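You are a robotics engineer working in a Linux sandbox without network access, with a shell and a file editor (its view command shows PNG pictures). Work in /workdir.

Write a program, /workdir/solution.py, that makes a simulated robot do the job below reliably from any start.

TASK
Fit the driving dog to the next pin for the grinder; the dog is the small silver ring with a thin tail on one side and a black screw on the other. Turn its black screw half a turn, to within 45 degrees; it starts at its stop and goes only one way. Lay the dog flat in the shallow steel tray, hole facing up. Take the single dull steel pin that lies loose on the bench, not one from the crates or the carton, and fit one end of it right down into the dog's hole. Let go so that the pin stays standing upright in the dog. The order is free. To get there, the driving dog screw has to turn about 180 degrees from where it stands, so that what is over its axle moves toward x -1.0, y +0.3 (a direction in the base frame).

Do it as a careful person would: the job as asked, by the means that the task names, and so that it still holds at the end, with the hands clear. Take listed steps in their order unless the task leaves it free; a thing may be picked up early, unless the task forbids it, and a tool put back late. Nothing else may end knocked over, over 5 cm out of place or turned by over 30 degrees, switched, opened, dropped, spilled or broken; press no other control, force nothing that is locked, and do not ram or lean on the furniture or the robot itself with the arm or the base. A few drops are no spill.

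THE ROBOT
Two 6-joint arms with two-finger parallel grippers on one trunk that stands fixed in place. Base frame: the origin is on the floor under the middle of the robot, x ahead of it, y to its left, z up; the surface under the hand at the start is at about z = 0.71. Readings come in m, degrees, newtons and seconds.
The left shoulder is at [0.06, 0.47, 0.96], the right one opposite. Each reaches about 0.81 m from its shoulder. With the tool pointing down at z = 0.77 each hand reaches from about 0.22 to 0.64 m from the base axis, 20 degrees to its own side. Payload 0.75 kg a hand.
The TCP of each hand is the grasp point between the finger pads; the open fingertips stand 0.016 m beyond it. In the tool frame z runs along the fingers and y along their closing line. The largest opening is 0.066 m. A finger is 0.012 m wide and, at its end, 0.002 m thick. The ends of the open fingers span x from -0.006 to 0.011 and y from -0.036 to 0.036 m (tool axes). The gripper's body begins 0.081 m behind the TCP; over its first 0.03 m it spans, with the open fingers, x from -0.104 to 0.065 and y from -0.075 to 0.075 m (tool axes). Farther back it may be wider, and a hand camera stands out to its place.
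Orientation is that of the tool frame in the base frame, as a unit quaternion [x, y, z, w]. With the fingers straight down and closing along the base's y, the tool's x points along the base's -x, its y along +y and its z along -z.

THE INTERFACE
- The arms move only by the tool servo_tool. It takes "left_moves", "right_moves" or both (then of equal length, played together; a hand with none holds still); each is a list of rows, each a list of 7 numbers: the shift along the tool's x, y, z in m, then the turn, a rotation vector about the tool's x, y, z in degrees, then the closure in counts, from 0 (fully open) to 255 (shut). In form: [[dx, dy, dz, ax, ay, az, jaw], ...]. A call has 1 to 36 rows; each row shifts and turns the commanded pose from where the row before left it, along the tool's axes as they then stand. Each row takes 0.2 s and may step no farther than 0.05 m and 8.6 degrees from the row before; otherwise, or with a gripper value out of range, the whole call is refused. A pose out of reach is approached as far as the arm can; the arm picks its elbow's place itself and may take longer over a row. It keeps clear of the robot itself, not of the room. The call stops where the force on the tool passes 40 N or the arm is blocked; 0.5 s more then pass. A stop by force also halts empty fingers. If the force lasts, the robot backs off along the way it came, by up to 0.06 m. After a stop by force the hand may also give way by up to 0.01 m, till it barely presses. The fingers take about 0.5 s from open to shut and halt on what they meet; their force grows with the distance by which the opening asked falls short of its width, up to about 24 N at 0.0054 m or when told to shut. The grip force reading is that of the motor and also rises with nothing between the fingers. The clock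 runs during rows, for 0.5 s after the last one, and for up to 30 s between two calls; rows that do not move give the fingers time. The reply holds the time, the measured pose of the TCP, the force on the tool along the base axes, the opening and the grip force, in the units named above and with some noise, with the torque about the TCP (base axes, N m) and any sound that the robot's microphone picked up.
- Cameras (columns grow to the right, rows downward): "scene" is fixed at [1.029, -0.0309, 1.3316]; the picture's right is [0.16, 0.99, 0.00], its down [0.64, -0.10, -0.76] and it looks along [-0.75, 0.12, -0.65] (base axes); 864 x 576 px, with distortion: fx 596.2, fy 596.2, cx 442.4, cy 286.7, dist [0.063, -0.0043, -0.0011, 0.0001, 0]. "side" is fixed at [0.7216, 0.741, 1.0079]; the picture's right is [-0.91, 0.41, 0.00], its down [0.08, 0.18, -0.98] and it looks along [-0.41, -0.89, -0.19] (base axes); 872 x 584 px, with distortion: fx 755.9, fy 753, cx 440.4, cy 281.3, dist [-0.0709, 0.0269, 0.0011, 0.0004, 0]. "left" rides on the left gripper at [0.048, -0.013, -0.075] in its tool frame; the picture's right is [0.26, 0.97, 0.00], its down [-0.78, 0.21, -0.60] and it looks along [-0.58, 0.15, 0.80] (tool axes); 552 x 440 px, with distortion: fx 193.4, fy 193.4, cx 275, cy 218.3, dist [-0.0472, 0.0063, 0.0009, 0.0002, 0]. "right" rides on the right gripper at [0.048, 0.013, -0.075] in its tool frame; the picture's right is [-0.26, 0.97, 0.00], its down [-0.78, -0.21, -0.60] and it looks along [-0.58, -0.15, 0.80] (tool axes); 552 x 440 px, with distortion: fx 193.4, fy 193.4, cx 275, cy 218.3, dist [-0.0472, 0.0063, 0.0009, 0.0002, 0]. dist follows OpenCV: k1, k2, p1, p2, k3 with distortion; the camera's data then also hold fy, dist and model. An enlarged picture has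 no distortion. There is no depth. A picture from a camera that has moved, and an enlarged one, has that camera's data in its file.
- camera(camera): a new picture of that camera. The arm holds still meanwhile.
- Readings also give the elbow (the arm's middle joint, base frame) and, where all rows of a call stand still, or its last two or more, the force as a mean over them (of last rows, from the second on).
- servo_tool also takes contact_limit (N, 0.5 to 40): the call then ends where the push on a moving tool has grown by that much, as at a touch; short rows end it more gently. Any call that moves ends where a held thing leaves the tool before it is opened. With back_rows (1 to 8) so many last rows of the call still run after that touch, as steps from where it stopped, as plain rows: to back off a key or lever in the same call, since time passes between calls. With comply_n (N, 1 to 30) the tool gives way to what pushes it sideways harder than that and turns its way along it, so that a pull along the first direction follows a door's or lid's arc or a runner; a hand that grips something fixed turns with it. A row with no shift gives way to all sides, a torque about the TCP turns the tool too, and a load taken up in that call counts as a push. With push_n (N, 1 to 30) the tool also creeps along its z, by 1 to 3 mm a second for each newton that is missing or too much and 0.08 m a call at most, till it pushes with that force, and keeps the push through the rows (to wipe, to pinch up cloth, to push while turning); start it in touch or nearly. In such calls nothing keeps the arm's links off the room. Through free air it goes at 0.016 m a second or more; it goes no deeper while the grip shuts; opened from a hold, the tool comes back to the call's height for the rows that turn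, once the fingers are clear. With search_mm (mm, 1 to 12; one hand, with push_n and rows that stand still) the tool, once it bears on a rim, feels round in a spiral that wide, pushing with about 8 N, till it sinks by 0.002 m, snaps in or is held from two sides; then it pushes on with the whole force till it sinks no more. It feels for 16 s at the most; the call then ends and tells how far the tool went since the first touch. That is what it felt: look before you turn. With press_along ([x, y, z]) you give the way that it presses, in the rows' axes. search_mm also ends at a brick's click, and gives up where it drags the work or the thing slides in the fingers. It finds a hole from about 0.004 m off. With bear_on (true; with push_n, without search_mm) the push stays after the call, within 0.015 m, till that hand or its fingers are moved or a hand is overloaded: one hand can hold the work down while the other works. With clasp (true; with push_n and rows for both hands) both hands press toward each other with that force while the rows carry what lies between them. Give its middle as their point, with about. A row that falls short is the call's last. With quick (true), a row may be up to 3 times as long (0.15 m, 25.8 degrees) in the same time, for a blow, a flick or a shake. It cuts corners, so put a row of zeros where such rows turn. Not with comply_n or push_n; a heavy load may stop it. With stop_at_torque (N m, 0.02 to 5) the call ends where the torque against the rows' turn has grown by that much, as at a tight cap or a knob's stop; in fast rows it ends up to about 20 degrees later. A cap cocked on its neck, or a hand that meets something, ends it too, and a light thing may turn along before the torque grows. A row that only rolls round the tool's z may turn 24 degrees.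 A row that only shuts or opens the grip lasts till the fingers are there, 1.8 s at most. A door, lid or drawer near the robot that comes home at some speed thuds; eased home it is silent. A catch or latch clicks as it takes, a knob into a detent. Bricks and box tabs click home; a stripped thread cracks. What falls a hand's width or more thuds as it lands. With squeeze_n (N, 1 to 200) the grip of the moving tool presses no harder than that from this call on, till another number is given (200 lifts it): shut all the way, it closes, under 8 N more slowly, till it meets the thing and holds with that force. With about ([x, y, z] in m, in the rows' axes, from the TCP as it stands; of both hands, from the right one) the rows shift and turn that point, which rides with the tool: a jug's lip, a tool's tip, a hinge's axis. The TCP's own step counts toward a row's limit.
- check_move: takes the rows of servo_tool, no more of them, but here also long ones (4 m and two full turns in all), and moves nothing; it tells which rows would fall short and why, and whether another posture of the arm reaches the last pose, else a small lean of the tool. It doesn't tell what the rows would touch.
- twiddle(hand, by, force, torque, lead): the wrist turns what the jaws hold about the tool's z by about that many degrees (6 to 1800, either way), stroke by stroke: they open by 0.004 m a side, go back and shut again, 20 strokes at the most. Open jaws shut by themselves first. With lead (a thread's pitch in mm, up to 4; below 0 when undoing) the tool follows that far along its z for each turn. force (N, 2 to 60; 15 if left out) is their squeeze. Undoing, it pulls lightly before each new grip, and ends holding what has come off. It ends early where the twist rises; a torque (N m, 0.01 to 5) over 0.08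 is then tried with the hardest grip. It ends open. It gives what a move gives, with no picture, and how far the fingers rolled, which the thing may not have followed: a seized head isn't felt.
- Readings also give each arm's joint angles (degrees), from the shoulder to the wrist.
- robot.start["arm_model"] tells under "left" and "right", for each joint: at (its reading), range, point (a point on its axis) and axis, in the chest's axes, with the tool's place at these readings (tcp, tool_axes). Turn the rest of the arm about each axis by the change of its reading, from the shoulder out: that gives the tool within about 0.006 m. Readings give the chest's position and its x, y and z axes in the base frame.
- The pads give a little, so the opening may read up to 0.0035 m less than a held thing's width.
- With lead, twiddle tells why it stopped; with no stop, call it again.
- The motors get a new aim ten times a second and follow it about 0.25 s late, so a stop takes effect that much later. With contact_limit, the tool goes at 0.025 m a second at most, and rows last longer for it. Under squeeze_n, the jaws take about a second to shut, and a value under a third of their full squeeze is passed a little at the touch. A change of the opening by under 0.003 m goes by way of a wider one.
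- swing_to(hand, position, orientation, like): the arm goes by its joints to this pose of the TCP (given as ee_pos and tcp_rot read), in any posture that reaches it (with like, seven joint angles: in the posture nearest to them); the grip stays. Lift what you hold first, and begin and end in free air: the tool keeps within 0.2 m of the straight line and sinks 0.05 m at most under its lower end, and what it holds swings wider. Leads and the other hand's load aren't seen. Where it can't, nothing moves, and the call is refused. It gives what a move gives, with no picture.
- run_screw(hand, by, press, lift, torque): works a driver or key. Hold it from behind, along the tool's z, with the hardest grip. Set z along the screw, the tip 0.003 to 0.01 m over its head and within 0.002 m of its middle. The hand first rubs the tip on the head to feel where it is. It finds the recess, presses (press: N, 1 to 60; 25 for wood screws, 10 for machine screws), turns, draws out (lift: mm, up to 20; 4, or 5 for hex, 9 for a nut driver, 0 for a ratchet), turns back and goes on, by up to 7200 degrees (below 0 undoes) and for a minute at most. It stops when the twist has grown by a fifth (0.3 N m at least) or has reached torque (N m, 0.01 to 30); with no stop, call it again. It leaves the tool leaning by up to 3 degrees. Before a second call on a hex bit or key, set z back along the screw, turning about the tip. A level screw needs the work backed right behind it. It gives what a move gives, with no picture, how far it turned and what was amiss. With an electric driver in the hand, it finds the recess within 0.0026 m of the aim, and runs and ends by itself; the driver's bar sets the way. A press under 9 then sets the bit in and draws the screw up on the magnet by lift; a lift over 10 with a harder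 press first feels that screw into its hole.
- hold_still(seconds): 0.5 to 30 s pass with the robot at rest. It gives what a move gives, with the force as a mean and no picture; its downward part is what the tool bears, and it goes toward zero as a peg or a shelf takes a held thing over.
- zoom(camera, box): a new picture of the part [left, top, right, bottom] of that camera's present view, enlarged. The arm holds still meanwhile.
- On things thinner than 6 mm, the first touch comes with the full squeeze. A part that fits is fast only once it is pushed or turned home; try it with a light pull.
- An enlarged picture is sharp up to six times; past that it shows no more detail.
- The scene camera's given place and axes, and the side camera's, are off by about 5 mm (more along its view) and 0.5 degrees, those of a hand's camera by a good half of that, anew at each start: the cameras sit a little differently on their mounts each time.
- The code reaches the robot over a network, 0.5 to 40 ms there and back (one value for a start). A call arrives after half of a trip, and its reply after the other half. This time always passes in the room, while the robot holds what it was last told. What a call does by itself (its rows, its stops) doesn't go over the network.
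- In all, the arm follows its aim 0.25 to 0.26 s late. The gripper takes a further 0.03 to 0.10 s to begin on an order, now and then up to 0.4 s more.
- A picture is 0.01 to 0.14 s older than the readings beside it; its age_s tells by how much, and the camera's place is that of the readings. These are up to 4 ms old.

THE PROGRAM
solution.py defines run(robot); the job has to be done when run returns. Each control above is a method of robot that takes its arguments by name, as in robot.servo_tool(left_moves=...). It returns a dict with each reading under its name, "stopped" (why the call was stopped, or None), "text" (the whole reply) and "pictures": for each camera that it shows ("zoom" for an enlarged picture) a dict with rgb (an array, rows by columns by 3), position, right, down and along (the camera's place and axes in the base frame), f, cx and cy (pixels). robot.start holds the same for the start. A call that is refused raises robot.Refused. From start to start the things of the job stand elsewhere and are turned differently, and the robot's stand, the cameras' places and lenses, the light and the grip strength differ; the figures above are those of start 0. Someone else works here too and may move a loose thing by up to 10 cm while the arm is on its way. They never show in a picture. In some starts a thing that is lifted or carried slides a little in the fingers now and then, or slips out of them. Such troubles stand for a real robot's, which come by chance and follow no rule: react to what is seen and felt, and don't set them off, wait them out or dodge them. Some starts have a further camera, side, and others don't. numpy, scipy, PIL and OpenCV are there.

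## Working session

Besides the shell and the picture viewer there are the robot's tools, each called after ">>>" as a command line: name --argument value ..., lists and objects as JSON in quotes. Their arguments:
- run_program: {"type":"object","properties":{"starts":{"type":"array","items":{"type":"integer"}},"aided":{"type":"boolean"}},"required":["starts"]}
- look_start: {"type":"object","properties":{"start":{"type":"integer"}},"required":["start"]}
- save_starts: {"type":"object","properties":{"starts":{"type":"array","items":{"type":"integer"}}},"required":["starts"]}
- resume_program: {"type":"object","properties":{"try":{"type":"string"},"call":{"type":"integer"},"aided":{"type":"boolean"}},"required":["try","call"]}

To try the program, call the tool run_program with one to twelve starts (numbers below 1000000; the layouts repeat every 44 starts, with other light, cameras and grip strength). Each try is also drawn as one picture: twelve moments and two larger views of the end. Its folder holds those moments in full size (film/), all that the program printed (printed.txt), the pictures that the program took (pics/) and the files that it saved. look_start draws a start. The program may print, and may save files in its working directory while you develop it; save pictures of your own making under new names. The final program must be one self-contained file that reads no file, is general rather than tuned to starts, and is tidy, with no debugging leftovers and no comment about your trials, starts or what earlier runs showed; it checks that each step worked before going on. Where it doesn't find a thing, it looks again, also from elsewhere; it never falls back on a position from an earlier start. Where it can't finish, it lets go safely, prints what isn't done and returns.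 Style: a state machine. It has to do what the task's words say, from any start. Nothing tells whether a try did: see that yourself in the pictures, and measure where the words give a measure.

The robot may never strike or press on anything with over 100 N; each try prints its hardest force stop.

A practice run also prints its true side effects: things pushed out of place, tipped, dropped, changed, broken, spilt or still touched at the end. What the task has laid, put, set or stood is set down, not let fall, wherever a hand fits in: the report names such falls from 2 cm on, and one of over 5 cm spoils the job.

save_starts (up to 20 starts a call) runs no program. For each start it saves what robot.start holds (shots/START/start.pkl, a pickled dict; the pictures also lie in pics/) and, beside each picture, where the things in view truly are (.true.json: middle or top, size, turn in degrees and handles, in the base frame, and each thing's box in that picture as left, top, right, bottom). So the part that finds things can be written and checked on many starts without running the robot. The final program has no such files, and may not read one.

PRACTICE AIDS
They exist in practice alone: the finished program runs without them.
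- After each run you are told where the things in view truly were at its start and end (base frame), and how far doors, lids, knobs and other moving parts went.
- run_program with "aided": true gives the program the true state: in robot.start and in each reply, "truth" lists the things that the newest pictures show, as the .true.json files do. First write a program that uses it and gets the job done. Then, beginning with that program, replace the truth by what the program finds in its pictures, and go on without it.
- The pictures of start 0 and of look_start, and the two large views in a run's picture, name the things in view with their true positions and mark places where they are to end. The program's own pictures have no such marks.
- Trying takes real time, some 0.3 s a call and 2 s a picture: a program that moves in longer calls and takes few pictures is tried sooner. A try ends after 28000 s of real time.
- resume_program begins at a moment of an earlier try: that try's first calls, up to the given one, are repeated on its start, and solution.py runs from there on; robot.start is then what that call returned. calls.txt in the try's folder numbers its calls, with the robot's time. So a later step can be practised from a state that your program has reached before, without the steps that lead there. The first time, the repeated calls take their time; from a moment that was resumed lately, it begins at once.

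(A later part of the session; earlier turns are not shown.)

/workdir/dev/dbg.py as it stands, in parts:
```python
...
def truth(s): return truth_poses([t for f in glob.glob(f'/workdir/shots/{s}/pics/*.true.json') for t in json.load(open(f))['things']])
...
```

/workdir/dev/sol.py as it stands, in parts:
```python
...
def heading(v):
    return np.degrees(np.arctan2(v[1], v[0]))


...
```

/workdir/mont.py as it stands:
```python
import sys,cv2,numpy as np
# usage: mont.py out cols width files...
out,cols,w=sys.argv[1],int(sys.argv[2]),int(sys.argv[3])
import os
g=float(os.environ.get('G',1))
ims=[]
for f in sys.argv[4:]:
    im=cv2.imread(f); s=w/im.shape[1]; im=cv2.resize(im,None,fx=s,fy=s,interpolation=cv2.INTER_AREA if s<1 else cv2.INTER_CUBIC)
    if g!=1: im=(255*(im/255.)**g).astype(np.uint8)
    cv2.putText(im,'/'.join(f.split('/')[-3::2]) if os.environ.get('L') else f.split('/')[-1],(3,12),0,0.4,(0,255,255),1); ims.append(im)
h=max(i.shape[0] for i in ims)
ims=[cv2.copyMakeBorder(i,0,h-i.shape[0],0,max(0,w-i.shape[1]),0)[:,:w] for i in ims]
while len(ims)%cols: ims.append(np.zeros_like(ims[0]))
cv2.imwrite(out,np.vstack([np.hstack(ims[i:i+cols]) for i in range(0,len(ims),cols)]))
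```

```bash
cd /workdir/dev; cat plan.py devtools.py
```

```text
from eyes import *
from itertools import product

# --------------------------------------------------------------------------- planning

Grips = namedtuple("Grips", "poses cost working")
Choice = namedtuple("Choice", "cost index joints")
Pick = namedtuple("Pick", "cost arm model grip working joints")
SPARE = 0.014
LIFT = 0.04
LEAN = 14


def grip(model, bearing, tilt, lean=0, along=0.0):
    """The tool's pose on a lying thing, in the thing's frame, with the fingertips just clear of the ground."""
    T = turn(bearing * EZ) @ pose(along * EX) @ turn(lean * EX) @ turn((180 - tilt) * EY) @ pose((-0.0025, 0, -0.009))
    return raised(T, 0.0012 - model.REST - apply(T, Fingers(model.WIDTH).skin())[:, 2].min())


def grip_table(model, working, other):
    """Working grips suit the job's next step; the others serve to shift a thing. Rows end in a cost."""
    rows = working + other
    return Grips(np.array([grip(model, *row[:-1]) for row in rows]), np.array([row[-1] for row in rows]),
                 np.arange(len(rows)) < len(working))


GRIPS = {
    DOG: grip_table(DOG, [(b, t, abs(b) / 30 + abs(t - 40) / 20) for b, t in product(range(-30, 31, 15), (30, 40, 50))],
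                    [(end + b, t, abs(b) / 30 + abs(t - 20) / 40)
                     for end, b, t in product((0, 180), range(-30, 31, 15), (-20, 0, 15, 30, 45))]),
    PIN: grip_table(PIN, [(end, t, s, a, (30 + t) / 8 + abs(s) / 6 + 50 * (a + 0.008)) for end, t, s, a in
                          product((0, 180), (-30, -22, -15), range(-16, 17, 8), (-0.008, 0.01, 0.025))],
                    [(end, t, s, a, abs(t) / 60 + (s / 8) ** 2 + 70 * abs(a)) for end, t, s, a in
                     product((0, 180), (-30, -15, 0, 15, 30, 45), range(-24, 25, 8), (-0.025, 0, 0.025))]),
}


def approach(T):
    """From the first look to the lift: the poses of a pick at T. A thing is put down by the same in reverse."""
    return np.stack([backed(T, 0.08), backed(T, 0.028), T, raised(T, LIFT)], -3)


def on_screw(roll, back=0.0):
    """The tool's pose on the screw's head, in the dog's frame."""
    return pose((0.0405 + back, 0, 0)) @ turn(-90 * EY) @ turn((180 + roll) * EZ) @ pose((-0.0028, 0, 0))


def upright(foot, bearing, lean=0, toward=0):
    """The pin standing on its +x end, for a hand that comes along a bearing. Its top may lean toward a heading."""
    return flat(*foot, toward) @ turn(lean * EY) @ flat(0, 0, PIN.HALF, bearing + 180 - toward) @ turn(90 * EY)


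def squared(grasp):
    """The pin's pose in the hand, with its +x end on the camera's side and its y across the fingers."""
    x = grasp[:3, 0] * np.sign(grasp[0, 0])
    z = unit(np.cross(EY, x))
    return pose(grasp[:3, 3], np.column_stack([x, np.cross(z, x), z]))


def cheapest(cost, joints):
    if cost.size and np.isfinite(cost.min()):
        index = np.unravel_index(cost.argmin(), cost.shape)
        return Choice(cost[index], index, joints[index])
    return None


def clearance(points, margins, solids):
    """For each set of points, how far beyond their margins they stay from the boxes."""
    planes = np.array([solid.planes for solid in solids], np.float32).swapaxes(0, 1)
    sets = points.reshape(-1, *points.shape[-2:]).astype(np.float32)
    least = np.empty(len(sets))
    for first in range(0, len(sets), 200):
        part = sets[first:first + 200]
        distance = (planes[..., :3] @ part.reshape(-1, 3).T + planes[..., 3:]).max(axis=0).min(axis=0)
        least[first:first + 200] = (distance.reshape(part.shape[:2]) - margins).min(axis=1)
    return least.reshape(points.shape[:-2])


def nearness(room):
    return np.where(room > 0, 0.01 / (abs(room) + 0.005), np.inf)


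class Planner:
    """Chooses among sampled grips, places and ways by reach and clearance. What can't be done costs infinitely."""

    BASE_PLATE = Solid.box((-0.3, STAND_FRONT), (-0.62, 0.62), (0.74, 0.84))
    SHIFT_COST = 8

    def __init__(self, arms, world):
        self.arms, self.world = list(arms.values()), world
        self.variety, self.dice = 0, np.random.default_rng(0)

    def obstacles(self, *without):
        return [self.BASE_PLATE] + self.world.bins + self.world.boxes(*without)

    def rate(self, arm, courses, opening, solids, headroom=-0.004, steady=14):
        """The cost of each run of poses, and the joints to begin it with. A wrist bent less than steady moves roughly."""
        joints = arm.chain.inverse(courses)
        room = arm.chain.room(joints).min(axis=-2)
        bend = abs(joints[..., 4]).min(axis=-2)
        smooth = abs(np.diff(joints, axis=-3)).max(axis=(-3, -1), initial=0) < 60
        first = joints[..., 0, :, :]
        both = 10 / np.maximum(room, 1) + (steady / np.maximum(bend, 1)) ** 2 + abs(first - arm.joints).sum(axis=-1) / 300
        both += self.variety * self.dice.random(both.shape)
        both[(room < 1.5) | (bend < 5) | ~smooth] = np.inf
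        cost = both.min(axis=-1)
        reached = np.isfinite(cost)
        points, margins = arm.body(courses[reached].astype(np.float32), opening)
        grounded = (points[..., 2] - margins).min(axis=(-2, -1)) < self.world.bench + headroom
        cost[reached] += np.where(grounded, np.inf, nearness(clearance(points, margins, solids).min(axis=-1)))
        return cost, np.where((both[..., 0] <= both[..., 1])[..., None], first[..., 0, :], first[..., 1, :])

    def picking(self, arm, model, tools):
        return self.rate(arm, approach(tools), model.WIDTH + SPARE, self.obstacles(model))

    def placing(self, arm, model, tools):
        return self.rate(arm, approach(tools)[..., ::-1, :, :], model.WIDTH + SPARE, self.obstacles(model))

    def inserting(self, arm, holes, grasps, screw=None):
        """Cost and joints for each hole, way and grasp of the pin; and the ways, as the hand's bearing and the lean's heading."""
        lean, askew = (0, [0]) if screw is None else (LEAN, (-90, -45, -22, 0, 22, 45, 90))
        asides = np.array(list(product(range(-45, 46, 15), askew)))
        ways = asides + (heading(holes.mean(axis=0) - arm.chain.shoulder), screw or 0)
        pins = np.array([[upright(height * EZ, bearing, tilt, toward) for height, tilt in ((0.03, lean), (-0.006, lean), (-0.014, 0))]
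                         for bearing, toward in ways])
        tools = np.array([pose(hole) for hole in holes])[:, None, None, None] @ (pins[:, None] @ np.linalg.inv(grasps)[:, None])
        courses = np.concatenate([tools, backed(tools[..., -1:, :, :], 0.05)], -3)
        cost, joints = self.rate(arm, courses, PIN.WIDTH + SPARE, self.obstacles(PIN, DOG), steady=40)
        return cost + (abs(asides[:, :1]) / 20 + (asides[:, 1:] / 22) ** 2), joints, ways

    def pin_grips(self, arm, holes, screw=None):
        """For each hole, what it costs to fit the pin with each of its working grips."""
        grasps = np.array([squared(inv(T)) for T in GRIPS[PIN].poses[GRIPS[PIN].working]])
        kinds, which = np.unique(grasps[:, 0].round(2), axis=0, return_index=True, return_inverse=True)[1:]
        return self.inserting(arm, holes, grasps[kinds], screw)[0].min(axis=1)[:, which.ravel()]

    def berths(self):
        """Poses of the dog in the tray, with what the pin will then cost."""
        tray, grips = self.world.resting[TRAY], GRIPS[PIN]
        middles = corners(np.linspace(-0.07, 0.07, 9), np.linspace(-0.036, 0.036, 7), [TRAY.FLOOR + DOG.REST - TRAY.REST])
        onward = []
        for arm in self.arms:
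            fetch = (self.picking(arm, PIN, self.world.resting[PIN] @ grips.poses)[0] + grips.cost)[grips.working]
            fetch = np.minimum(fetch, self.SHIFT_COST + 3 + grips.cost[grips.working])
            onward.append((self.pin_grips(arm, apply(tray, middles + DOG.REST * EZ)) + fetch).min(axis=1))
        local = np.array([[flat(*middle, yaw) for yaw in range(0, 360, 15)] for middle in middles])
        cost = nearness(TRAY.depth_inside(apply_each(local, DOG.core)).min(axis=-1) - 0.007)
        cost += (np.min(onward, axis=0) + nearness(TRAY.depth_inside(middles) - DOG.RING))[:, None]
        usable = np.isfinite(cost)
        return tray @ local[usable], cost[usable] - cost.min()

    def onward(self, model):
        """For each arm, the cost of each working grip together with the step that it is taken for."""
        grips = GRIPS[model]
        if model is PIN:
            steps = [self.pin_grips(arm, self.world.hole[None], self.world.screw)[0] for arm in self.arms]
        else:
            poses, cost = self.berths()
            tools = poses[:, None] @ grips.poses[grips.working]
            steps = [(self.placing(arm, DOG, tools)[0] + cost[:, None]).min(axis=0, initial=np.inf) for arm in self.arms]
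        return [step + grips.cost[grips.working] for step in steps]

    def spots(self, model, onward):
        """Free poses on the bench, with what it costs to go on from each."""
        grips = GRIPS[model]
        grid = corners(np.arange(0.24, 0.62, 0.035), np.arange(-0.35, 0.36, 0.035), [self.world.bench + model.REST])
        poses = np.array([flat(*place, yaw) for place in grid[self.world.beyond_known(grid) < 0.03]
                          for yaw in range(0, model.period, 20)])
        cores = apply_each(poses, model.core)
        cost = nearness(clearance(cores, 0.015, self.obstacles(model)))
        cost += 100 * np.maximum(self.world.beyond_known(apply_each(poses, 0.6 * model.core)).max(axis=-1), 0)
        poses, cost = poses[cost < 6], cost[cost < 6]
        tools = poses[:, None] @ grips.poses[grips.working]
        after = [(self.picking(arm, model, tools)[0] + steps).min(axis=1) for arm, steps in zip(self.arms, onward)]
        nearer = [30 + 50 * np.linalg.norm(poses[:, :3, 3] - arm.chain.shoulder, axis=1) for arm in self.arms]
        return poses, cost + np.min(after + nearer, axis=0)

    def pick(self, model):
        """The best way to take a thing: for the next step if that is handy, else to shift it first."""
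        grips, onward = GRIPS[model], self.onward(model)
        reaches = [self.picking(arm, model, self.world.resting[model] @ grips.poses) for arm in self.arms]
        picks = []
        for arm, (cost, joints), steps in zip(self.arms, reaches, onward):
            if best := cheapest(cost[grips.working] + steps, joints):
                picks.append(Pick(best.cost, arm, model, grips.poses[best.index], True, best.joints))
        if all(pick.cost > 2 * self.SHIFT_COST for pick in picks):
            poses, after = self.spots(model, onward)
            for arm, (cost, joints) in zip(self.arms, reaches):
                handy = np.argsort(cost + grips.cost)[:24]
                rest = self.placing(arm, model, poses[:, None] @ grips.poses[handy])[0] + after[:, None]
                if best := cheapest((cost + grips.cost)[handy] + rest.min(axis=0, initial=np.inf), joints[handy]):
                    picks.append(Pick(best.cost + self.SHIFT_COST, arm, model, grips.poses[handy][best.index], False,
                                      best.joints))
        return min(picks, key=lambda pick: pick.cost, default=None)

    def put(self, arm, poses, cost):
        """The best of some poses to put a load down at, and the joints above it."""
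        handling, joints = self.placing(arm, arm.load, poses @ inv(arm.grasp))
        best = cheapest(handling + cost, joints)
        return best and (poses[best.index], best.joints)

    def turning(self, arm, dogs, degrees):
        """Cost and joints of turning the screw for each pose of the dog and each first roll; and those rolls."""
        rolls = np.arange(-130, -49, 20)
        local = np.array([[on_screw(roll + 90, 0.06), on_screw(roll + 45, 0.02)]
                          + [on_screw(roll + s * degrees) for s in np.linspace(0, 1, 5)] for roll in rolls])
        cost, joints = self.rate(arm, dogs[:, None, None] @ local, 0.035, self.obstacles(), 0.003)
        return cost + abs(rolls + 90) / 60, joints, rolls

    def meeting(self, holder, degrees):
        """The holder's joints that offer the screw to the other hand, low over the bench."""
        toward = np.sign(holder.partner.chain.shoulder[1])
        places = corners(np.arange(0.3, 0.55, 0.06), np.arange(-0.21, 0.22, 0.07), (0.05, 0.07, 0.11))
        attitudes = np.array([turn(toward * yaw * EZ) @ turn(-pitch * EY)
                              for yaw, pitch in product(range(50, 131, 20), (15, 25, 35))])
        dogs = np.vstack([raised(pose(place), self.world.bench) @ attitudes for place in places])
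        cost, joints = self.rate(holder, dogs[:, None] @ inv(holder.grasp), DOG.WIDTH, self.obstacles())
        cost += nearness(clearance(apply_each(dogs, DOG.core), 0.012, self.obstacles()))
        cost += 30 * dogs[:, 2, 3] + 30 * np.maximum(self.world.beyond_known(dogs[:, :3, 3]) + 0.015, 0)
        beneath = dogs[:, None, :3, 3] * (1, 1, 0) + self.world.bench * EZ
        cost += 0.03 / np.maximum(clearance(beneath, 0, self.obstacles()), 0.015)
        held = np.isfinite(cost)
        cost[held] += self.turning(holder.partner, dogs[held], degrees)[0].min(axis=1)
        return cheapest(cost, joints)

    def viewpoint(self, arm, target, elevation):
        """Joints from which a hand's camera looks down on a point, from its own side."""
        rows = np.array(list(product(range(-30, 31, 15), (-8, 0, 8), (5, 18, 30), np.arange(0.22, 0.56, 0.04))))
        bearing = heading(target - arm.chain.shoulder)
        tools = np.array([backed(flat(*target, bearing + aside) @ turn((90 + elevation + steeper) * EY), distance)
                          @ turn(squint * EY) @ pose(-arm.mount[:3, 3]) for aside, steeper, squint, distance in rows])
        keep_off = [Solid.box((-0.06, 0.06), (-0.06, 0.06), (0, 0.2)).moved(flat(*target, bearing)),
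                    Solid.box((0, 1), (-0.02, 0.02), (-0.02, 0.02)).moved(
                        pose(target + 0.03 * EZ) @ swing(EX, self.world.scene[:3, 3] - target))]
        cost, joints = self.rate(arm, tools[:, None], WIDEST, self.obstacles() + arm.partner.boxes() + keep_off, 0.06)
        cost += 5 * sum(box.hides(target, (tools @ arm.mount)[:, :3, 3]) for box in arm.partner.boxes())
        return cheapest(cost + abs(rows) @ (0.02, 0.03, 0, 5), joints)

    def route(self, arm, goal):
        """Joint stations to a goal that keep clear of everything and lead the tool the straightest way."""
        solids = self.obstacles() + arm.partner.boxes()
        shares = (1 - np.cos(np.linspace(0, np.pi, int(abs(goal - arm.joints).max() / 6) + 8))) / 2
        plain = arm.joints + np.outer(shares, goal - arm.joints)
        swung = np.array([arm.chain.forward(q)[:3, 3] for q in plain])
        straight = swung[0] + np.outer(shares, swung[-1] - swung[0])
        arch = np.outer(np.sqrt(4 * shares * (1 - shares)), EZ)
        ways = [straight + slack * (swung - straight) + height * arch
                for slack, height in product((0, 0.5, 1), (0, 0.025, 0.05, 0.09, 0.15, 0.25))]
        for way in sorted(ways, key=lambda way: np.linalg.norm(way - straight, axis=1).max()):
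            stations = np.array([arm.chain.carry(place, q) for place, q in zip(way, plain)])
            checked = np.insert(stations, range(1, len(stations)), (stations[1:] + stations[:-1]) / 2, axis=0)
            points, margins = arm.body(np.array([arm.chain.forward(q) for q in checked]), arm.opening, laden=True)
            rooms = (clearance(points, margins, solids), (points[..., 2] - margins).min(axis=1) - self.world.bench,
                     arm.chain.room(checked) / 100)
            if all(room.min() > min(0.02, room[0], room[-1]) - 0.003 for room in rooms):
                return stations[1:]
        raise Setback(f"no clear way for the {arm.side} arm")
# development aids; stripped from the final program
import os as _os, pickle as _pickle
np.set_printoptions(precision=2, suppress=True, linewidth=200)
_out = None
_count = [0]


def trace(*a):
    global _out
    if _os.path.basename(_os.getcwd()) == "dev":
        return
    if _out is None:
        _out = open("out.txt", "w", buffering=1)
    print(*a, file=_out)


def truth_poses(things):
    T = {}
    things = {t["name"] + ("" if "centre" in t else "_top"): t for t in things or []}
    if "driving dog" in things:
        t = things["driving dog"]
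        T["dog"] = flat(*t["centre"], t["yaw"]) @ pose((0.0165, 0, 0))
    if "unground steel pin" in things:
        t = things["unground steel pin"]
        T["pin"] = flat(*t["centre"], t["yaw"])
    if "steel tray" in things:
        t = things["steel tray"]
        T["tray"] = flat(*t["centre"][:2], 0.735, t["yaw"])
    return T


def truth_text(things):
    return " ".join(f"{t['name'].split()[-1]}:{t.get('now', '')}" + (f"{t['centre']},y{t['yaw']},t{t['tilt']},{t['foot_top_z'][0]}" if "yaw" in t else "")
                    for t in things or [] if t["name"] in ("driving dog", "driving dog screw", "unground steel pin"))


def show(tag, view, model, guess, fit):
    _count[0] += 1
    _os.makedirs("v", exist_ok=True)
    name = f"v/{_count[0]:03d}_{tag.replace(' ', '_')}"
    trace(f"  [{_count[0]}] {tag} q={fit.quality:.2f} seen={fit.seen:.2f} off", offset(guess, fit.pose).round(1))
    im = (255 * (np.clip(view.image[..., ::-1], 0, 255) / 255.) ** 0.7).astype(np.uint8).copy()
    for p in view.outline(model, fit.pose)[1]:
        cv2.circle(im, tuple(int(x) for x in np.round(p * 16)), 14, (0, 0, 255), -1, cv2.LINE_AA, 4)
    cv2.imwrite(name + ".jpg", im)
    _pickle.dump(dict(png=cv2.imencode(".png", view.image.astype(np.uint8))[1], frame=view.frame, focus=view.focus, centre=view.centre,
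                      lens=view.lens, screens=[s.planes for s in view.screens], guess=guess, fit=tuple(fit),
                      truth=getattr(view, "truth", None)), open(name + ".pkl", "wb"))


_dev = dict(calls=0, robot=None, stop=None)


class _Counted:
    def __init__(self, robot):
        self._robot, self.start, self.Refused = robot, robot.start, robot.Refused

    def __getattr__(self, name):
        def call(**k):
            _dev["calls"] += 1
            return getattr(self._robot, name)(**k)
        return call


def _named():
    n = {k: v for k, v in globals().items() if isinstance(v, type) and v.__module__ == __name__ or k in ("DOG", "PIN", "TRAY", "Pick", "Fit", "Choice")}
    n.update(robot=_dev["robot"], Refused=_dev["robot"].Refused)
    return n


def _checkpoint(job, state):
    names = {id(v): k for k, v in _named().items()}
    class P(_pickle.Pickler):
        def persistent_id(self, o):
            return names.get(id(o))
    _os.makedirs("ck", exist_ok=True)
    for v in job.eyes.wide.values():
        v.image, v.slopes = None, {}
    with open(f"ck/{_dev['calls']:04d}_{state.name}.pkl", "wb") as f:
        P(f).dump((job, state.name, _count[0], _dev["calls"]))


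def _restore(data):
    import io
    names = _named()
    class U(_pickle.Unpickler):
        def persistent_load(self, k):
            return names[k]
    job, state, _count[0], _dev["calls"] = U(io.BytesIO(data)).load()
    return job, State[state]


def report(job, state):
    _checkpoint(job, state)
    if state.name == _dev["stop"]:
        raise StopIteration
    r = job.arms["left"].reply
    trace(f"== {state.name} c={_dev['calls']} t={r['time']:.0f}", {m.name: (1000 * T[:3, 3]).round().tolist() + [round(heading(T[:3, 0]))] for m, T in job.world.resting.items()},
          [a.opening for a in job.arms.values()], truth_text(r.get("truth")))
    if state.name in ("FINISH", "GIVE_UP"):
        trace("bias", [a.chain.bias for a in job.arms.values()], job.world.bench)


_sights = []


def record(world, camera, model, fit):
    arm = world.arms.get(camera)
    r = world.arms["left"].reply
    _sights.append(dict(camera=camera, model=model.name, rel=inv(world.camera(camera)) @ fit.pose, q=fit.quality, seen=fit.seen, cov=fit.covariance,
                        joints=arm and arm.joints.copy(), mount=arm and arm.mount.copy(), load=arm and arm.load and arm.load.name,
                        truth=truth_poses(r.get("truth")).get(model.name), n=_count[0]))
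    _pickle.dump(_sights, open("sights.pkl", "wb"))


_moves = []


def _move(arm, began, stations, ways, aims, free):
    _moves.append(dict(side=arm.side, began=began, goal=stations[-1], n=len(stations), way=ways[-1], aim=aims[-1], got=arm.joints.copy(), free=free,
                       load=arm.load and arm.load.name, trim=arm.trim.copy(), lead=arm.lead.copy(), slack=arm.aim_for(stations[-1]), call=_dev["calls"]))
    _pickle.dump(_moves, open("moves.pkl", "wb"))


def where(job):
    arm = job.holder
    rel = inv(job.mouth) @ arm.held
    t = truth_text(arm.reply.get("truth"))
    return "(%.1f %.1f %.1f|%.0f %.0f)" % (*1000 * apply(rel, PIN.HALF * EX), *np.degrees(-rel[:2, 0])), t[t.find("dog:"):][:32], t[-5:]
```

```bash
cd /workdir; ls runs | tail -12; cat lg.sh; cat ins.sh; ./lg.sh runs/038_start12 170 | head -90
```

```text
036_start28
036_start4
036_start40
037_start0
038_start10
038_start11
038_start12
038_start13
038_start2
038_start5
038_start6
038_start8
#!/bin/bash
# compact log
sed -E "s/\{'[^}]*\}//; s/screw:[-0-9.]+ //; s/ +/ /g" runs/$1/out.txt | cut -c1-${2:-170}
#!/bin/bash
# compact insertion log
for r in /workdir/runs/$1; do echo "#### $(basename $r)"; grep -E "SETBACK|hover|rub|stands" $r/out.txt | sed -E 's/ +rub [^(]*\(([^|]*)\|.*,?0\.7([0-9]+)$/(\1\/\2)/; s/ +hover \(([^|]*)\|.*,?0\.7([0-9]+)$/H(\1\/\2)/; s/ +/ /g' | tr '\n' ' ' ; echo; donesed: can't read runs/runs/038_start12/out.txt: No such file or directory
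```

```bash
cd /workdir; ./lg.sh 038_start12 150 | grep -v "sight\|travel" | head -80
```

```text
== PREPARE c=0 t=0 {} [0.0661, 0.0661] dog:[0.311, -0.016, 0.717],y80.0,t0,0.71 pin:[0.238, -0.189, 0.716],y-97.0,t0,0.71
 [1] fingers q=0.82 seen=1.00 off [-1.4 -1.5 -1.8 -0. 0.1 0.1]
 [2] fingers q=0.72 seen=1.00 off [ 3. -0.8 -1.1 -0. -0. 0.2]
== SURVEY c=2 t=0 {} [0.0661, 0.0661] dog:[0.311, -0.016, 0.717],y80.0,t0,0.71 pin:[0.238, -0.189, 0.716],y-97.0,t0,0.71
 candidate tray 0.6 [490.5 -39. 735. ] 175.5
 [3] scene tray q=0.69 seen=1.00 off [10.3 0.4 10.4 -0.7 0.4 0.3]
 candidate dog 0.51 [301. -9. 717.] 88.0
 [4] scene dog q=0.73 seen=1.00 off [ 4.1 0.3 3.5 0.1 0.5 -7.4]
 candidate pin 0.52 [ 232. -198.5 716. ] 84.0
 [5] scene pin q=0.55 seen=1.00 off [-0.9 -0.3 0. -0.8 0.1 -0.1]
 candidate pin 0.37 [537. 24. 716.] 175.5
 [6] scene pin q=0.21 seen=0.77 off [-23.1 2.4 -10.5 0. 0. 0.3]
 candidate pin 0.36 [ 505.5 -104. 716. ] 177.0
 [7] scene pin q=0.28 seen=0.63 off [11.2 0.5 -1.3 -0. -0. -0.4]
 candidate pin 0.34 [ 460.5 -100.5 716. ] 177.0
 [8] scene pin q=0.83 seen=0.38 off [ 30.6 -3.5 -19. -0. -0.1 -1.3]
 [9] left tray q=0.87 seen=0.46 off [-4.6 7.8 -2.4 4.9 -3.2 -4.9]
 [10] right tray q=0.70 seen=0.72 off [ 7.3 4.9 0.3 0.9 -0.6 -0.5]
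== CHOOSE c=11 t=0 [0.0661, 0.0661] dog:[0.311, -0.016, 0.717],y80.0,t0,0.71 pin:[0.238, -0.189, 0.716],y-97.0,t0,0.71
== REACH c=11 t=0 [0.0661, 0.0661] dog:[0.311, -0.016, 0.717],y80.0,t0,0.71 pin:[0.238, -0.189, 0.716],y-97.0,t0,0.71
 pick right dog True 5.3 [ 51.04 31.53 103.46 44.3 29.53 -80.26] [ 0.48 0.13 -0.87] [-2.26 -0.6 12.48]
 [11] right dog q=0.61 seen=1.00 off [ 1.8 1. -0.6 -0.2 -0. -0.2]
== GRIP c=16 t=32 [0.0661, 0.0661] dog:[0.311, -0.016, 0.717],y80.0,t0,0.71 pin:[0.238, -0.189, 0.716],y-97.0,t0,0.71
 [12] right dog q=0.64 seen=1.00 off [0.5 0.2 0.2 0.1 0.2 0.1]
 at [ 0.53 0.66 -0.36 -0.04 -0. -0.21]
 [13] right dog q=0.74 seen=0.93 off [-0.4 0. 0.1 0.2 0.3 0. ]
== CHOOSE c=23 t=43 [0.0661, 0.0333] dog:[0.31, -0.016, 0.759],y81.0,t0,0.752 pin:[0.238, -0.189, 0.716],y-97.0,t0,0.71
== OFFER_SCREW c=23 t=43 [0.0661, 0.0333] dog:[0.31, -0.016, 0.759],y81.0,t0,0.752 pin:[0.238, -0.189, 0.716],y-97.0,t0,0.71
 [14] right dog q=0.67 seen=0.93 off [-0.1 0. 0. 0.1 0.1 0.2]
 meeting [358.77 -0.39 759.7 ] [-0. 0.91 0.42]
== TURN_SCREW c=26 t=50 [0.0661, 0.0333] dog:[0.361, -0.016, 0.753],y90.0,t25,0.732 pin:[0.238, -0.189, 0.716],y-97.0,t0,0.71
 [15] left dog q=0.67 seen=0.96 off [-0.6 -3.1 -1.6 0.3 -2.4 -2.4]
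 [16] left dog q=0.73 seen=0.93 off [ 1.2 0.5 0.9 -0. -0.3 0. ]
 [17] left dog q=0.53 seen=0.92 off [0.5 0.1 0.4 0.2 0.1 0.1]
 [18] left dog q=0.56 seen=0.92 off [ 0.1 0.5 0.6 -0.3 -0.1 -0.1]
 turned 45.0 0.0112 0.0329 dog:[0.363, -0.015, 0.755],y91.0,t25,0.734 pin:[0.238, -0.189, 0.716],y-97.0,t0,0.71
 turned 90.0 0.0112 0.0329 dog:[0.363, -0.015, 0.755],y91.0,t25,0.734 pin:[0.238, -0.189, 0.716],y-97.0,t0,0.71
 turned 135.2 0.0112 0.0329 dog:[0.362, -0.015, 0.755],y91.0,t25,0.734 pin:[0.238, -0.189, 0.716],y-97.0,t0,0.71
 turned 180.3 0.0112 0.0329 dog:[0.362, -0.015, 0.755],y91.0,t25,0.735 pin:[0.238, -0.189, 0.716],y-97.0,t0,0.71
== CHOOSE c=55 t=111 [0.0661, 0.0329] dog:[0.362, -0.015, 0.755],y91.0,t25,0.735 pin:[0.238, -0.189, 0.716],y-97.0,t0,0.71
== LAY_DOG c=55 t=111 [0.0661, 0.0329] dog:[0.362, -0.015, 0.755],y91.0,t25,0.735 pin:[0.238, -0.189, 0.716],y-97.0,t0,0.71
 [19] right dog q=0.62 seen=0.93 off [ 0.1 -0.1 -0. -0.4 -0.5 0.1]
 berth [ 17.5 0. -15. ] -165.00000000000003
 [20] right tray q=0.66 seen=0.47 off [-2.6 0.4 -0.7 -0.4 0.7 -0.3]
 [21] right dog q=0.67 seen=0.92 off [ 0.3 0.1 -0.1 -0.1 -0.3 -0.1]
 [22] right dog q=0.66 seen=0.93 off [-0.3 -0.1 0.2 -0. 0.3 0.2]
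 put [ 1.16 1.65 1.03 0.46 -0.18 -0.03]
 [23] right dog q=0.72 seen=1.00 off [-0.1 0.1 0.2 0.1 -0.1 -0.2]
== CHOOSE c=71 t=146 [0.0661, 0.0661] dog:[0.476, -0.029, 0.721],y10.0,t0,0.714 pin:[0.238, -0.189, 0.716],y-97.0,t0,0.71
== REACH c=71 t=146 [0.0661, 0.0661] dog:[0.476, -0.029, 0.721],y10.0,t0,0.714 pin:[0.238, -0.189, 0.716],y-97.0,t0,0.71
SETBACK REACH no hand can take the pin where it lies
== RECOVER c=71 t=146 [0.0661, 0.0661] dog:[0.476, -0.029, 0.721],y10.0,t0,0.714 pin:[0.238, -0.189, 0.716],y-97.0,t0,0.71
== SURVEY c=71 t=146 [0.0661, 0.0661] dog:[0.476, -0.029, 0.721],y10.0,t0,0.714 pin:[0.238, -0.189, 0.716],y-97.0,t0,0.71
 candidate pin 0.37 [514.5 34.5 716. ] 175.5
 [24] scene pin q=0.35 seen=0.76 off [ -6. 1.5 -35.8 -0. -0.2 -0.1]
 candidate pin 0.33 [ 235. -255.5 716. ] 94.5
 [25] scene pin q=0.18 seen=1.00 off [ 6.8 3.5 3.2 -1.9 -0.1 -1.2]
 candidate pin 0.31 [217. 135.5 716. ] 88.5
 [26] scene pin q=0.04 seen=1.00 off [-2.8 1.7 -2.8 1.1 -0. 0.3]
 candidate pin 0.28 [217. 84. 716.] 93.0
 [27] scene pin q=0.10 seen=1.00 off [-5.8 0.4 -6.3 -1.4 -0.1 -1.1]
 candidate pin 0.32 [478.5 46.5 716. ] 174.0
 [28] left pin q=0.44 seen=0.63 off [ 0.3 -9.9 9.7 -0.1 -1.4 0.3]
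 candidate pin 0.3 [594.5 -25.5 716. ] 82.5
 [29] left pin q=0.57 seen=0.90 off [-10. -16. 13.2 3.3 -0.4 2. ]
 candidate pin 0.26 [399. -63. 716.] 94.5
 [30] left pin q=0.12 seen=0.58 off [ 5.5 -5.8 7.6 0.6 0.1 2.5]
 candidate pin 0.23 [516. -88.5 716. ] 171.0
 [31] left pin q=0.29 seen=0.64 off [ 2. -7.2 -14.7 0.5 3.4 -1.8]
== CHOOSE c=81 t=146 [0.0661, 0.0661] dog:[0.476, -0.029, 0.721],y10.0,t0,0.714 pin:[0.238, -0.189, 0.716],y-97.0,t0,0.71
== REACH c=81 t=146 [0.0661, 0.0661] dog:[0.476, -0.029, 0.721],y10.0,t0,0.714 pin:[0.238, -0.189, 0.716],y-97.0,t0,0.71
SETBACK REACH no hand can take the pin where it lies
== RECOVER c=81 t=146 [0.0661, 0.0661] dog:[0.476, -0.029, 0.721],y10.0,t0,0.714 pin:[0.238, -0.189, 0.716],y-97.0,t0,0.71
== SURVEY c=81 t=146 [0.0661, 0.0661] dog:[0.476, -0.029, 0.721],y10.0,t0,0.714 pin:[0.238, -0.189, 0.716],y-97.0,t0,0.71
 candidate pin 0.37 [514.5 34.5 716. ] 175.5
 [32] scene pin q=0.25 seen=0.75 off [-12.6 2.1 -40.5 -0. -0.3 -0. ]
 candidate pin 0.3 [ 235. -255.5 716. ] 94.5
 [33] scene pin q=0.20 seen=1.00 off [12.4 3.9 9.4 -0.7 -0.1 -0.4]
 candidate pin 0.29 [214. 135.5 716. ] 90.0
 [34] scene pin q=0.04 seen=1.00 off [-7.7 2.2 -8.5 0.4 -0. -0.2]
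```

```bash
cd /workdir; ls shots/12/pics shots/12; cat dev/dbg.py; cat dev/pl.sh; cat dev/tplan.py
```

```text
shots/12:
pics
start.pkl

shots/12/pics:
000_left.json
000_left.png
000_left.true.json
000_right.json
000_right.png
000_right.true.json
000_scene.json
000_scene.png
000_scene.true.json
000_side.json
000_side.png
000_side.true.json
from vision import *
import pickle,json,glob,time
np.set_printoptions(precision=2,suppress=True,linewidth=200)
def start(s): return pickle.load(open(f'/workdir/shots/{s}/start.pkl','rb'))
def truth_poses(things):
    T={}
    for t in things:
        if 'centre' not in t: continue
        if t['name']=='driving dog': T['dog']=flat(*t['centre'],t['yaw'])@pose((0.0165,0,0))
        if t['name']=='unground steel pin': T['pin']=flat(*t['centre'],t['yaw'])
        if t['name']=='steel tray': T['tray']=flat(*t['centre'][:2],0.735,t['yaw'])
    return T
def truth(s): return truth_poses([t for f in glob.glob(f'/workdir/shots/{s}/pics/*.true.json') for t in json.load(open(f))['things']])
def draw(view,items,scale=1,g=0.7,text=''):
    im=(255*(np.clip(view.image[...,::-1],0,255)/255.)**g).astype(np.uint8)
    im=cv2.resize(im,None,fx=scale,fy=scale,interpolation=cv2.INTER_CUBIC)
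    for k,(m,T) in enumerate(items):
        for p in view.outline(m,T)[1]:
            cv2.circle(im,tuple(np.round(((p+.5)*scale-.5)*16).astype(int)),14,[(0,0,255),(0,255,0),(255,100,0),(0,255,255)][k%4],-1,cv2.LINE_AA,4)
    cv2.putText(im,text,(3,14),0,0.5,(0,255,255),1)
    return im
def sheet(ims,cols,name='a',w=None):
    if w: ims=[cv2.resize(i,None,fx=w/i.shape[1],fy=w/i.shape[1],interpolation=cv2.INTER_AREA) for i in ims]
    h=max(i.shape[0] for i in ims);w=max(i.shape[1] for i in ims)
    ims=[cv2.copyMakeBorder(i,0,h-i.shape[0],0,w-i.shape[1],0) for i in ims]
    while len(ims)%cols: ims.append(np.zeros_like(ims[0]))
    cv2.imwrite(f'/workdir/pics/{name}.png',np.vstack([np.hstack(ims[i:i+cols]) for i in range(0,len(ims),cols)]))
def pic(path):
    p=json.load(open(path[:-4]+'.json'));p['rgb']=cv2.imread(path)[...,::-1];return View.of(p)
def crop(v,m,T,im,scale,mar=15):
    P=v.outline(m,T)[1];a=np.maximum(P.min(0)-mar,0)*scale;b=(P.max(0)+mar)*scale
    return im[int(a[1]):int(b[1]),int(a[0]):int(b[0])]
def shape_fit(make,p0,sig,items,spread,widths=(5,4,3,2,1.5,1,1,1)):
    """items: (view, pose, group, arg); one 6-dof correction a group"""
    p=np.array(p0,float);G=sorted({i[2] for i in items});D={g:np.zeros(6) for g in G};n=len(p)
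    mk=lambda d: pose(d[:3]/1000)@turn(d[3:])
    for w in widths:
        N=n+6*len(G);H=np.diag(np.r_[1/np.array(sig,float)**2,np.tile(1/np.array(spread,float)**2,len(G))]);b=-H@np.r_[p-p0,np.concatenate([D[g] for g in G])];Q=[]
        for v,T0,g,arg in items:
            T=T0@mk(D[g]);m=make(p,arg);eye=apply(inv(T),v.eye);E=m.edges(eye)[:,:3]
            pts,px,nr,_=v.outline(m,T);idx=[np.argmin(((E-x)**2).sum(1)) for x in pts]
            where,sure=v.crossings(px,nr,int(2.5*w+1),1.8 if w>2 else 1.0)
            pull=sure*np.exp(-.5*(where/w)**2);Q.append(pull.max(1).mean());pull=pull**2/((pull**2).sum(1,keepdims=True)+.08)
            J=np.zeros((len(pts),N))
            for k in range(n):
                q=p.copy();q[k]+=.02;J[:,k]=((v.project(apply(T,make(q,arg).edges(eye)[idx,:3]))-px)*nr).sum(1)/.02
            for k in range(6):
                J[:,n+6*G.index(g)+k]=((v.project(apply(T0@mk(D[g]+.05*np.eye(6)[k]),pts))-px)*nr).sum(1)/.05
            H+=(J.T*pull.sum(1))@J;b+=J.T@(pull*where).sum(1)
        s=np.linalg.solve(H,b);p+=s[:n]
        for i,g in enumerate(G): D[g]+=s[n+6*i:n+6*i+6]
    print('p',p,'\nsd',np.sqrt(np.diag(np.linalg.inv(H)))[:n]*.4,'Q',np.mean(Q))
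    return p,D
#!/bin/bash
cd /workdir/dev
(OMP_NUM_THREADS=1 python3 tplan.py "range($1,$2,2)" > p0.txt & OMP_NUM_THREADS=1 python3 tplan.py "range($1+1,$2,2)" > p1.txt; wait); sort -n p0.txt p1.txt > p.txt
import sys,time
from dbg import start,truth
import sol
from sol import *
cv2.setNumThreads(1)
class R:
    Refused=KeyError
def sim(s,rng=None):
    r=R(); r.start=start(s); J=Job(r); W=J.world; P=J.planner; t=truth(s)
    for m in (TRAY,DOG,PIN): W.assume(m,t[m.name],1)
    if rng is not None:
        m=(DOG,PIN)[rng.integers(2)]
        while True:
            a=rng.uniform(0,7);T=pose(rng.uniform(.03,.1)*np.array([np.cos(a),np.sin(a),0]))@t[m.name]@turn(rng.uniform(-30,30)*EZ)
            if clearance(apply(T,m.core),0.015,P.obstacles(m))>0 and T[0,3]>0.24: break
        W.assume(m,T,1)
    out=[f'{s:2d} bins{len(W.bins)}']+([f'{m.name}->{T[:2,3]}'] if rng is not None else [])
    def go(a,q):
        if abs(q-a.joints).max()>2:
            st=P.route(a,q); z=max(a.chain.forward(x)[2,3] for x in st)
            if a.load: out.append(f'[z{z-.71:.2f} dq{abs(q-a.joints).max():.0f}{"X" if q[4]*a.joints[4]<0 else ""}]')
            a.joints=q.copy()
    def park(a): go(a,Job.PARK)
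    def setpose(a,T): a.joints=a.chain.follow(T,a.joints)
    def put(a,spot):
        park(a.partner); go(a,spot[1]); W.assume(a.load,spot[0],1); setpose(a,backed(spot[0]@inv(a.grasp),.08)); a.load=None
    def aside(a):
        spot=P.put(a,*P.spots(a.load,P.onward(a.load)))
        if not spot: raise Setback('nospot')
        out.append(f'aside({spot[0][0,3]:.2f},{spot[0][1,3]:.2f},{heading(spot[0][:3,0]):.0f})'); put(a,spot)
    t0=time.time()
    try:
        for k in range(7):
            p=P.pick(J.wanted)
            if not p: raise Setback('nopick')
            a=p.arm; z=p.grip[:3,2]
            out.append(f'| {a.side[0]}:{p.model.name}{"" if p.working else "~"} c{p.cost:.1f} tilt{-np.degrees(np.arcsin(p.grip[2,0])):.0f} lean{np.degrees(np.arcsin(p.grip[2,1])):.0f}')
            park(a.partner); go(a,p.joints); L=W.resting[p.model]; del W.resting[p.model]; W.vacated.append((p.model,L))
            a.load=p.model; a.grasp=inv(p.grip) if p.model is DOG else squared(inv(p.grip)); setpose(a,raised(L@p.grip,LIFT))
            if not p.working: aside(a); continue
            if p.model is DOG:
                if not J.screw_turned:
                    m=P.meeting(a,180)
                    if not m: out.append('NOMEET'); aside(a); continue
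                    go(a,m.joints); c,j,ro=P.turning(a.partner,a.held[None],180); b=cheapest(c[0],j[0]); go(a.partner,b.joints)
                    out.append(f'meet({a.held[0,3]:.2f},{a.held[1,3]:.2f},{a.held[2,3]-.71:.2f},y{heading(a.held[:3,0]):.0f},p{np.degrees(np.arcsin(a.held[2,0])):.0f},r{ro[b.index]})c{b.cost:.1f}')
                    for sh in (.25,.5,.75,1): setpose(a.partner,a.held@on_screw(ro[b.index]+180*sh,.05))
                    J.turned=180
                park(a.partner); b=P.put(a,*P.berths())
                if not b: out.append('NOBERTH'); aside(a); continue
                put(a,b); out.append('laid')
            else:
                c,j,be=P.inserting(a,W.hole[None],a.grasp[None],W.screw); b=cheapest(c[0,:,0],j[0,:,0]); go(a,b.joints)
                v=P.viewpoint(a.partner,W.hole,38); out.append(f'ins c{b.cost:.1f} a{wrap(be[b.index][0]-heading(W.hole-a.chain.shoulder)):.0f} skew{wrap(be[b.index][1]-W.screw):.0f} rel{wrap(W.screw-be[b.index][0]):.0f} q2 {a.joints[1]:.0f} q5 {a.joints[4]:.0f} {a.chain.follow(upright(W.hole,be[b.index][0])@inv(a.grasp),a.joints)[4]:.0f}')
                if v:
                    go(a.partner,v.joints); d=W.hole-W.camera(a.partner.side)[:3,3]; out.append(f'view d{np.linalg.norm(d):.2f} az{wrap(heading(d)-be[b.index][0]):.0f}')
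                else: out.append('NOVIEW')
                setpose(a,backed(raised(a.pose,-.044),.05)); a.load=None; W.assume(PIN,upright(W.hole-.014*EZ,0),0); park(a.partner); park(a)
                break
        else: out.append('LOOP')
    except Setback as e: out.append(f'FAIL {e}')
    print(*out,f'{time.time()-t0:.0f}s',flush=True)
if __name__=='__main__':
    for s in eval(sys.argv[1]): sim(s%44,np.random.default_rng(s) if s>=44 else None)
```

```bash
cd /workdir; ls runs/038_start12/pics | head -60 | tr '\n' ' '; python3 - <<'E'
import sys; sys.path.insert(0,'dev')
from dbg import *
for s in range(44):
    t=truth(s)
    print(s, *[f"{k}({1000*t[k][0,3]:.0f},{1000*t[k][1,3]:.0f},{heading(t[k][:3,0]):.0f})" for k in ('dog','pin','tray')], end=' | ' if s%2==0 else '\n')
E
```

```text
000_left.json 000_left.png 000_right.json 000_right.png 000_scene.json 000_scene.png 000_side.json 000_side.png 001_zoom.json 001_zoom.png 002_zoom.json 002_zoom.png 003_scene.json 003_scene.png 004_zoom.json 004_zoom.png 006_zoom.json 006_zoom.png 007_zoom.json 007_zoom.png 009_zoom.json 009_zoom.png 010_zoom.json 010_zoom.png 011_zoom.json 011_zoom.png 012_zoom.json 012_zoom.png 013_zoom.json 013_zoom.png 020_zoom.json 020_zoom.png 023_zoom.json 023_zoom.png 028_zoom.json 028_zoom.png 032_zoom.json 032_zoom.png 036_zoom.json 036_zoom.png 042_zoom.json 042_zoom.png 050_zoom.json 050_zoom.png 054_zoom.json 054_zoom.png 075_zoom.json 075_zoom.png 079_zoom.json 079_zoom.png 081_zoom.json 081_zoom.png 083_zoom.json 083_zoom.png 089_zoom.json 089_zoom.png 090_scene.json 090_scene.png 091_zoom.json 091_zoom.png 0 dog(342,34,73) pin(289,-187,-151) tray(580,113,-35) | 1 dog(480,-110,100) pin(382,-310,-135) tray(621,-311,-39)
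2 dog(395,124,-134) pin(485,-83,18) tray(631,210,-139) | 3 dog(387,60,-132) pin(603,-71,170) tray(600,252,-152)
4 dog(312,-18,-89) pin(368,-128,-36) tray(556,-2,-171) | 5 dog(284,-2,84) pin(344,-149,-120) tray(569,-139,-141)
6 dog(308,-109,-102) pin(331,-262,59) tray(542,-25,130) | 7 dog(398,-1,45) pin(382,-183,44) tray(596,0,-107)
8 dog(362,110,-96) pin(486,-25,-135) tray(604,175,155) | 9 dog(428,15,-157) pin(593,-116,-75) tray(642,212,-136)
10 dog(271,50,76) pin(429,-178,-4) tray(519,30,91) | 11 dog(395,-124,2) pin(325,-250,32) tray(537,-60,-172)
12 dog(314,0,80) pin(238,-189,-97) tray(508,-29,175) | 13 dog(440,53,57) pin(364,-149,100) tray(616,-174,-149)
14 dog(319,142,9) pin(284,-152,-116) tray(537,41,17) | 15 dog(304,-77,-27) pin(357,-254,29) tray(502,-71,44)
16 dog(327,-19,-90) pin(285,-180,-135) tray(498,-25,-159) | 17 dog(288,-70,-102) pin(371,-149,11) tray(482,8,-173)
18 dog(377,-149,103) pin(327,-283,6) tray(557,-183,76) | 19 dog(315,91,87) pin(435,-156,80) tray(549,60,-48)
20 dog(290,-39,-32) pin(367,-142,-131) tray(568,83,-110) | 21 dog(428,59,105) pin(305,-79,93) tray(533,-191,-134)
22 dog(300,-30,-35) pin(304,-109,-178) tray(607,68,114) | 23 dog(449,-5,-83) pin(564,38,92) tray(604,293,165)
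24 dog(394,-68,140) pin(393,-271,77) tray(593,-62,-150) | 25 dog(525,-33,107) pin(369,-192,-8) tray(586,-269,-180)
26 dog(412,27,57) pin(332,-220,99) tray(577,-13,164) | 27 dog(321,-140,-13) pin(411,-233,104) tray(557,-150,-179)
28 dog(365,31,104) pin(328,-134,39) tray(549,-11,-112) | 29 dog(276,33,7) pin(338,-168,-84) tray(486,-46,145)
30 dog(401,52,-168) pin(497,-155,7) tray(648,69,122) | 31 dog(440,65,-88) pin(354,-111,77) tray(548,-116,137)
32 dog(440,82,152) pin(355,-96,-97) tray(632,137,36) | 33 dog(451,82,-96) pin(458,-47,30) tray(576,331,-45)
34 dog(383,-33,127) pin(345,-134,158) tray(619,-92,-88) | 35 dog(269,-47,93) pin(290,-257,-170) tray(577,-47,-9)
36 dog(285,-43,71) pin(428,-195,45) tray(560,29,-154) | 37 dog(322,86,55) pin(327,-133,-10) tray(581,-37,7)
38 dog(415,45,82) pin(404,-122,-115) tray(590,65,135) | 39 dog(479,-91,58) pin(402,-272,72) tray(636,-66,160)
40 dog(246,-53,-16) pin(375,-222,180) tray(494,-67,6) | 41 dog(453,43,71) pin(288,-190,62) tray(503,-184,36)
42 dog(318,1,85) pin(320,-180,143) tray(562,-50,-5) | 43 dog(400,93,76) pin(294,-99,124) tray(552,67,15)
```

```bash
cd /workdir; python3 mont.py pics/a.png 2 800 runs/038_start12/pics/000_scene.png runs/038_start12/pics/090_scene.png runs/038_start12/v/005_scene_pin.jpg runs/038_start12/v/029_left_pin.jpg
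```

```text
(no output)
```

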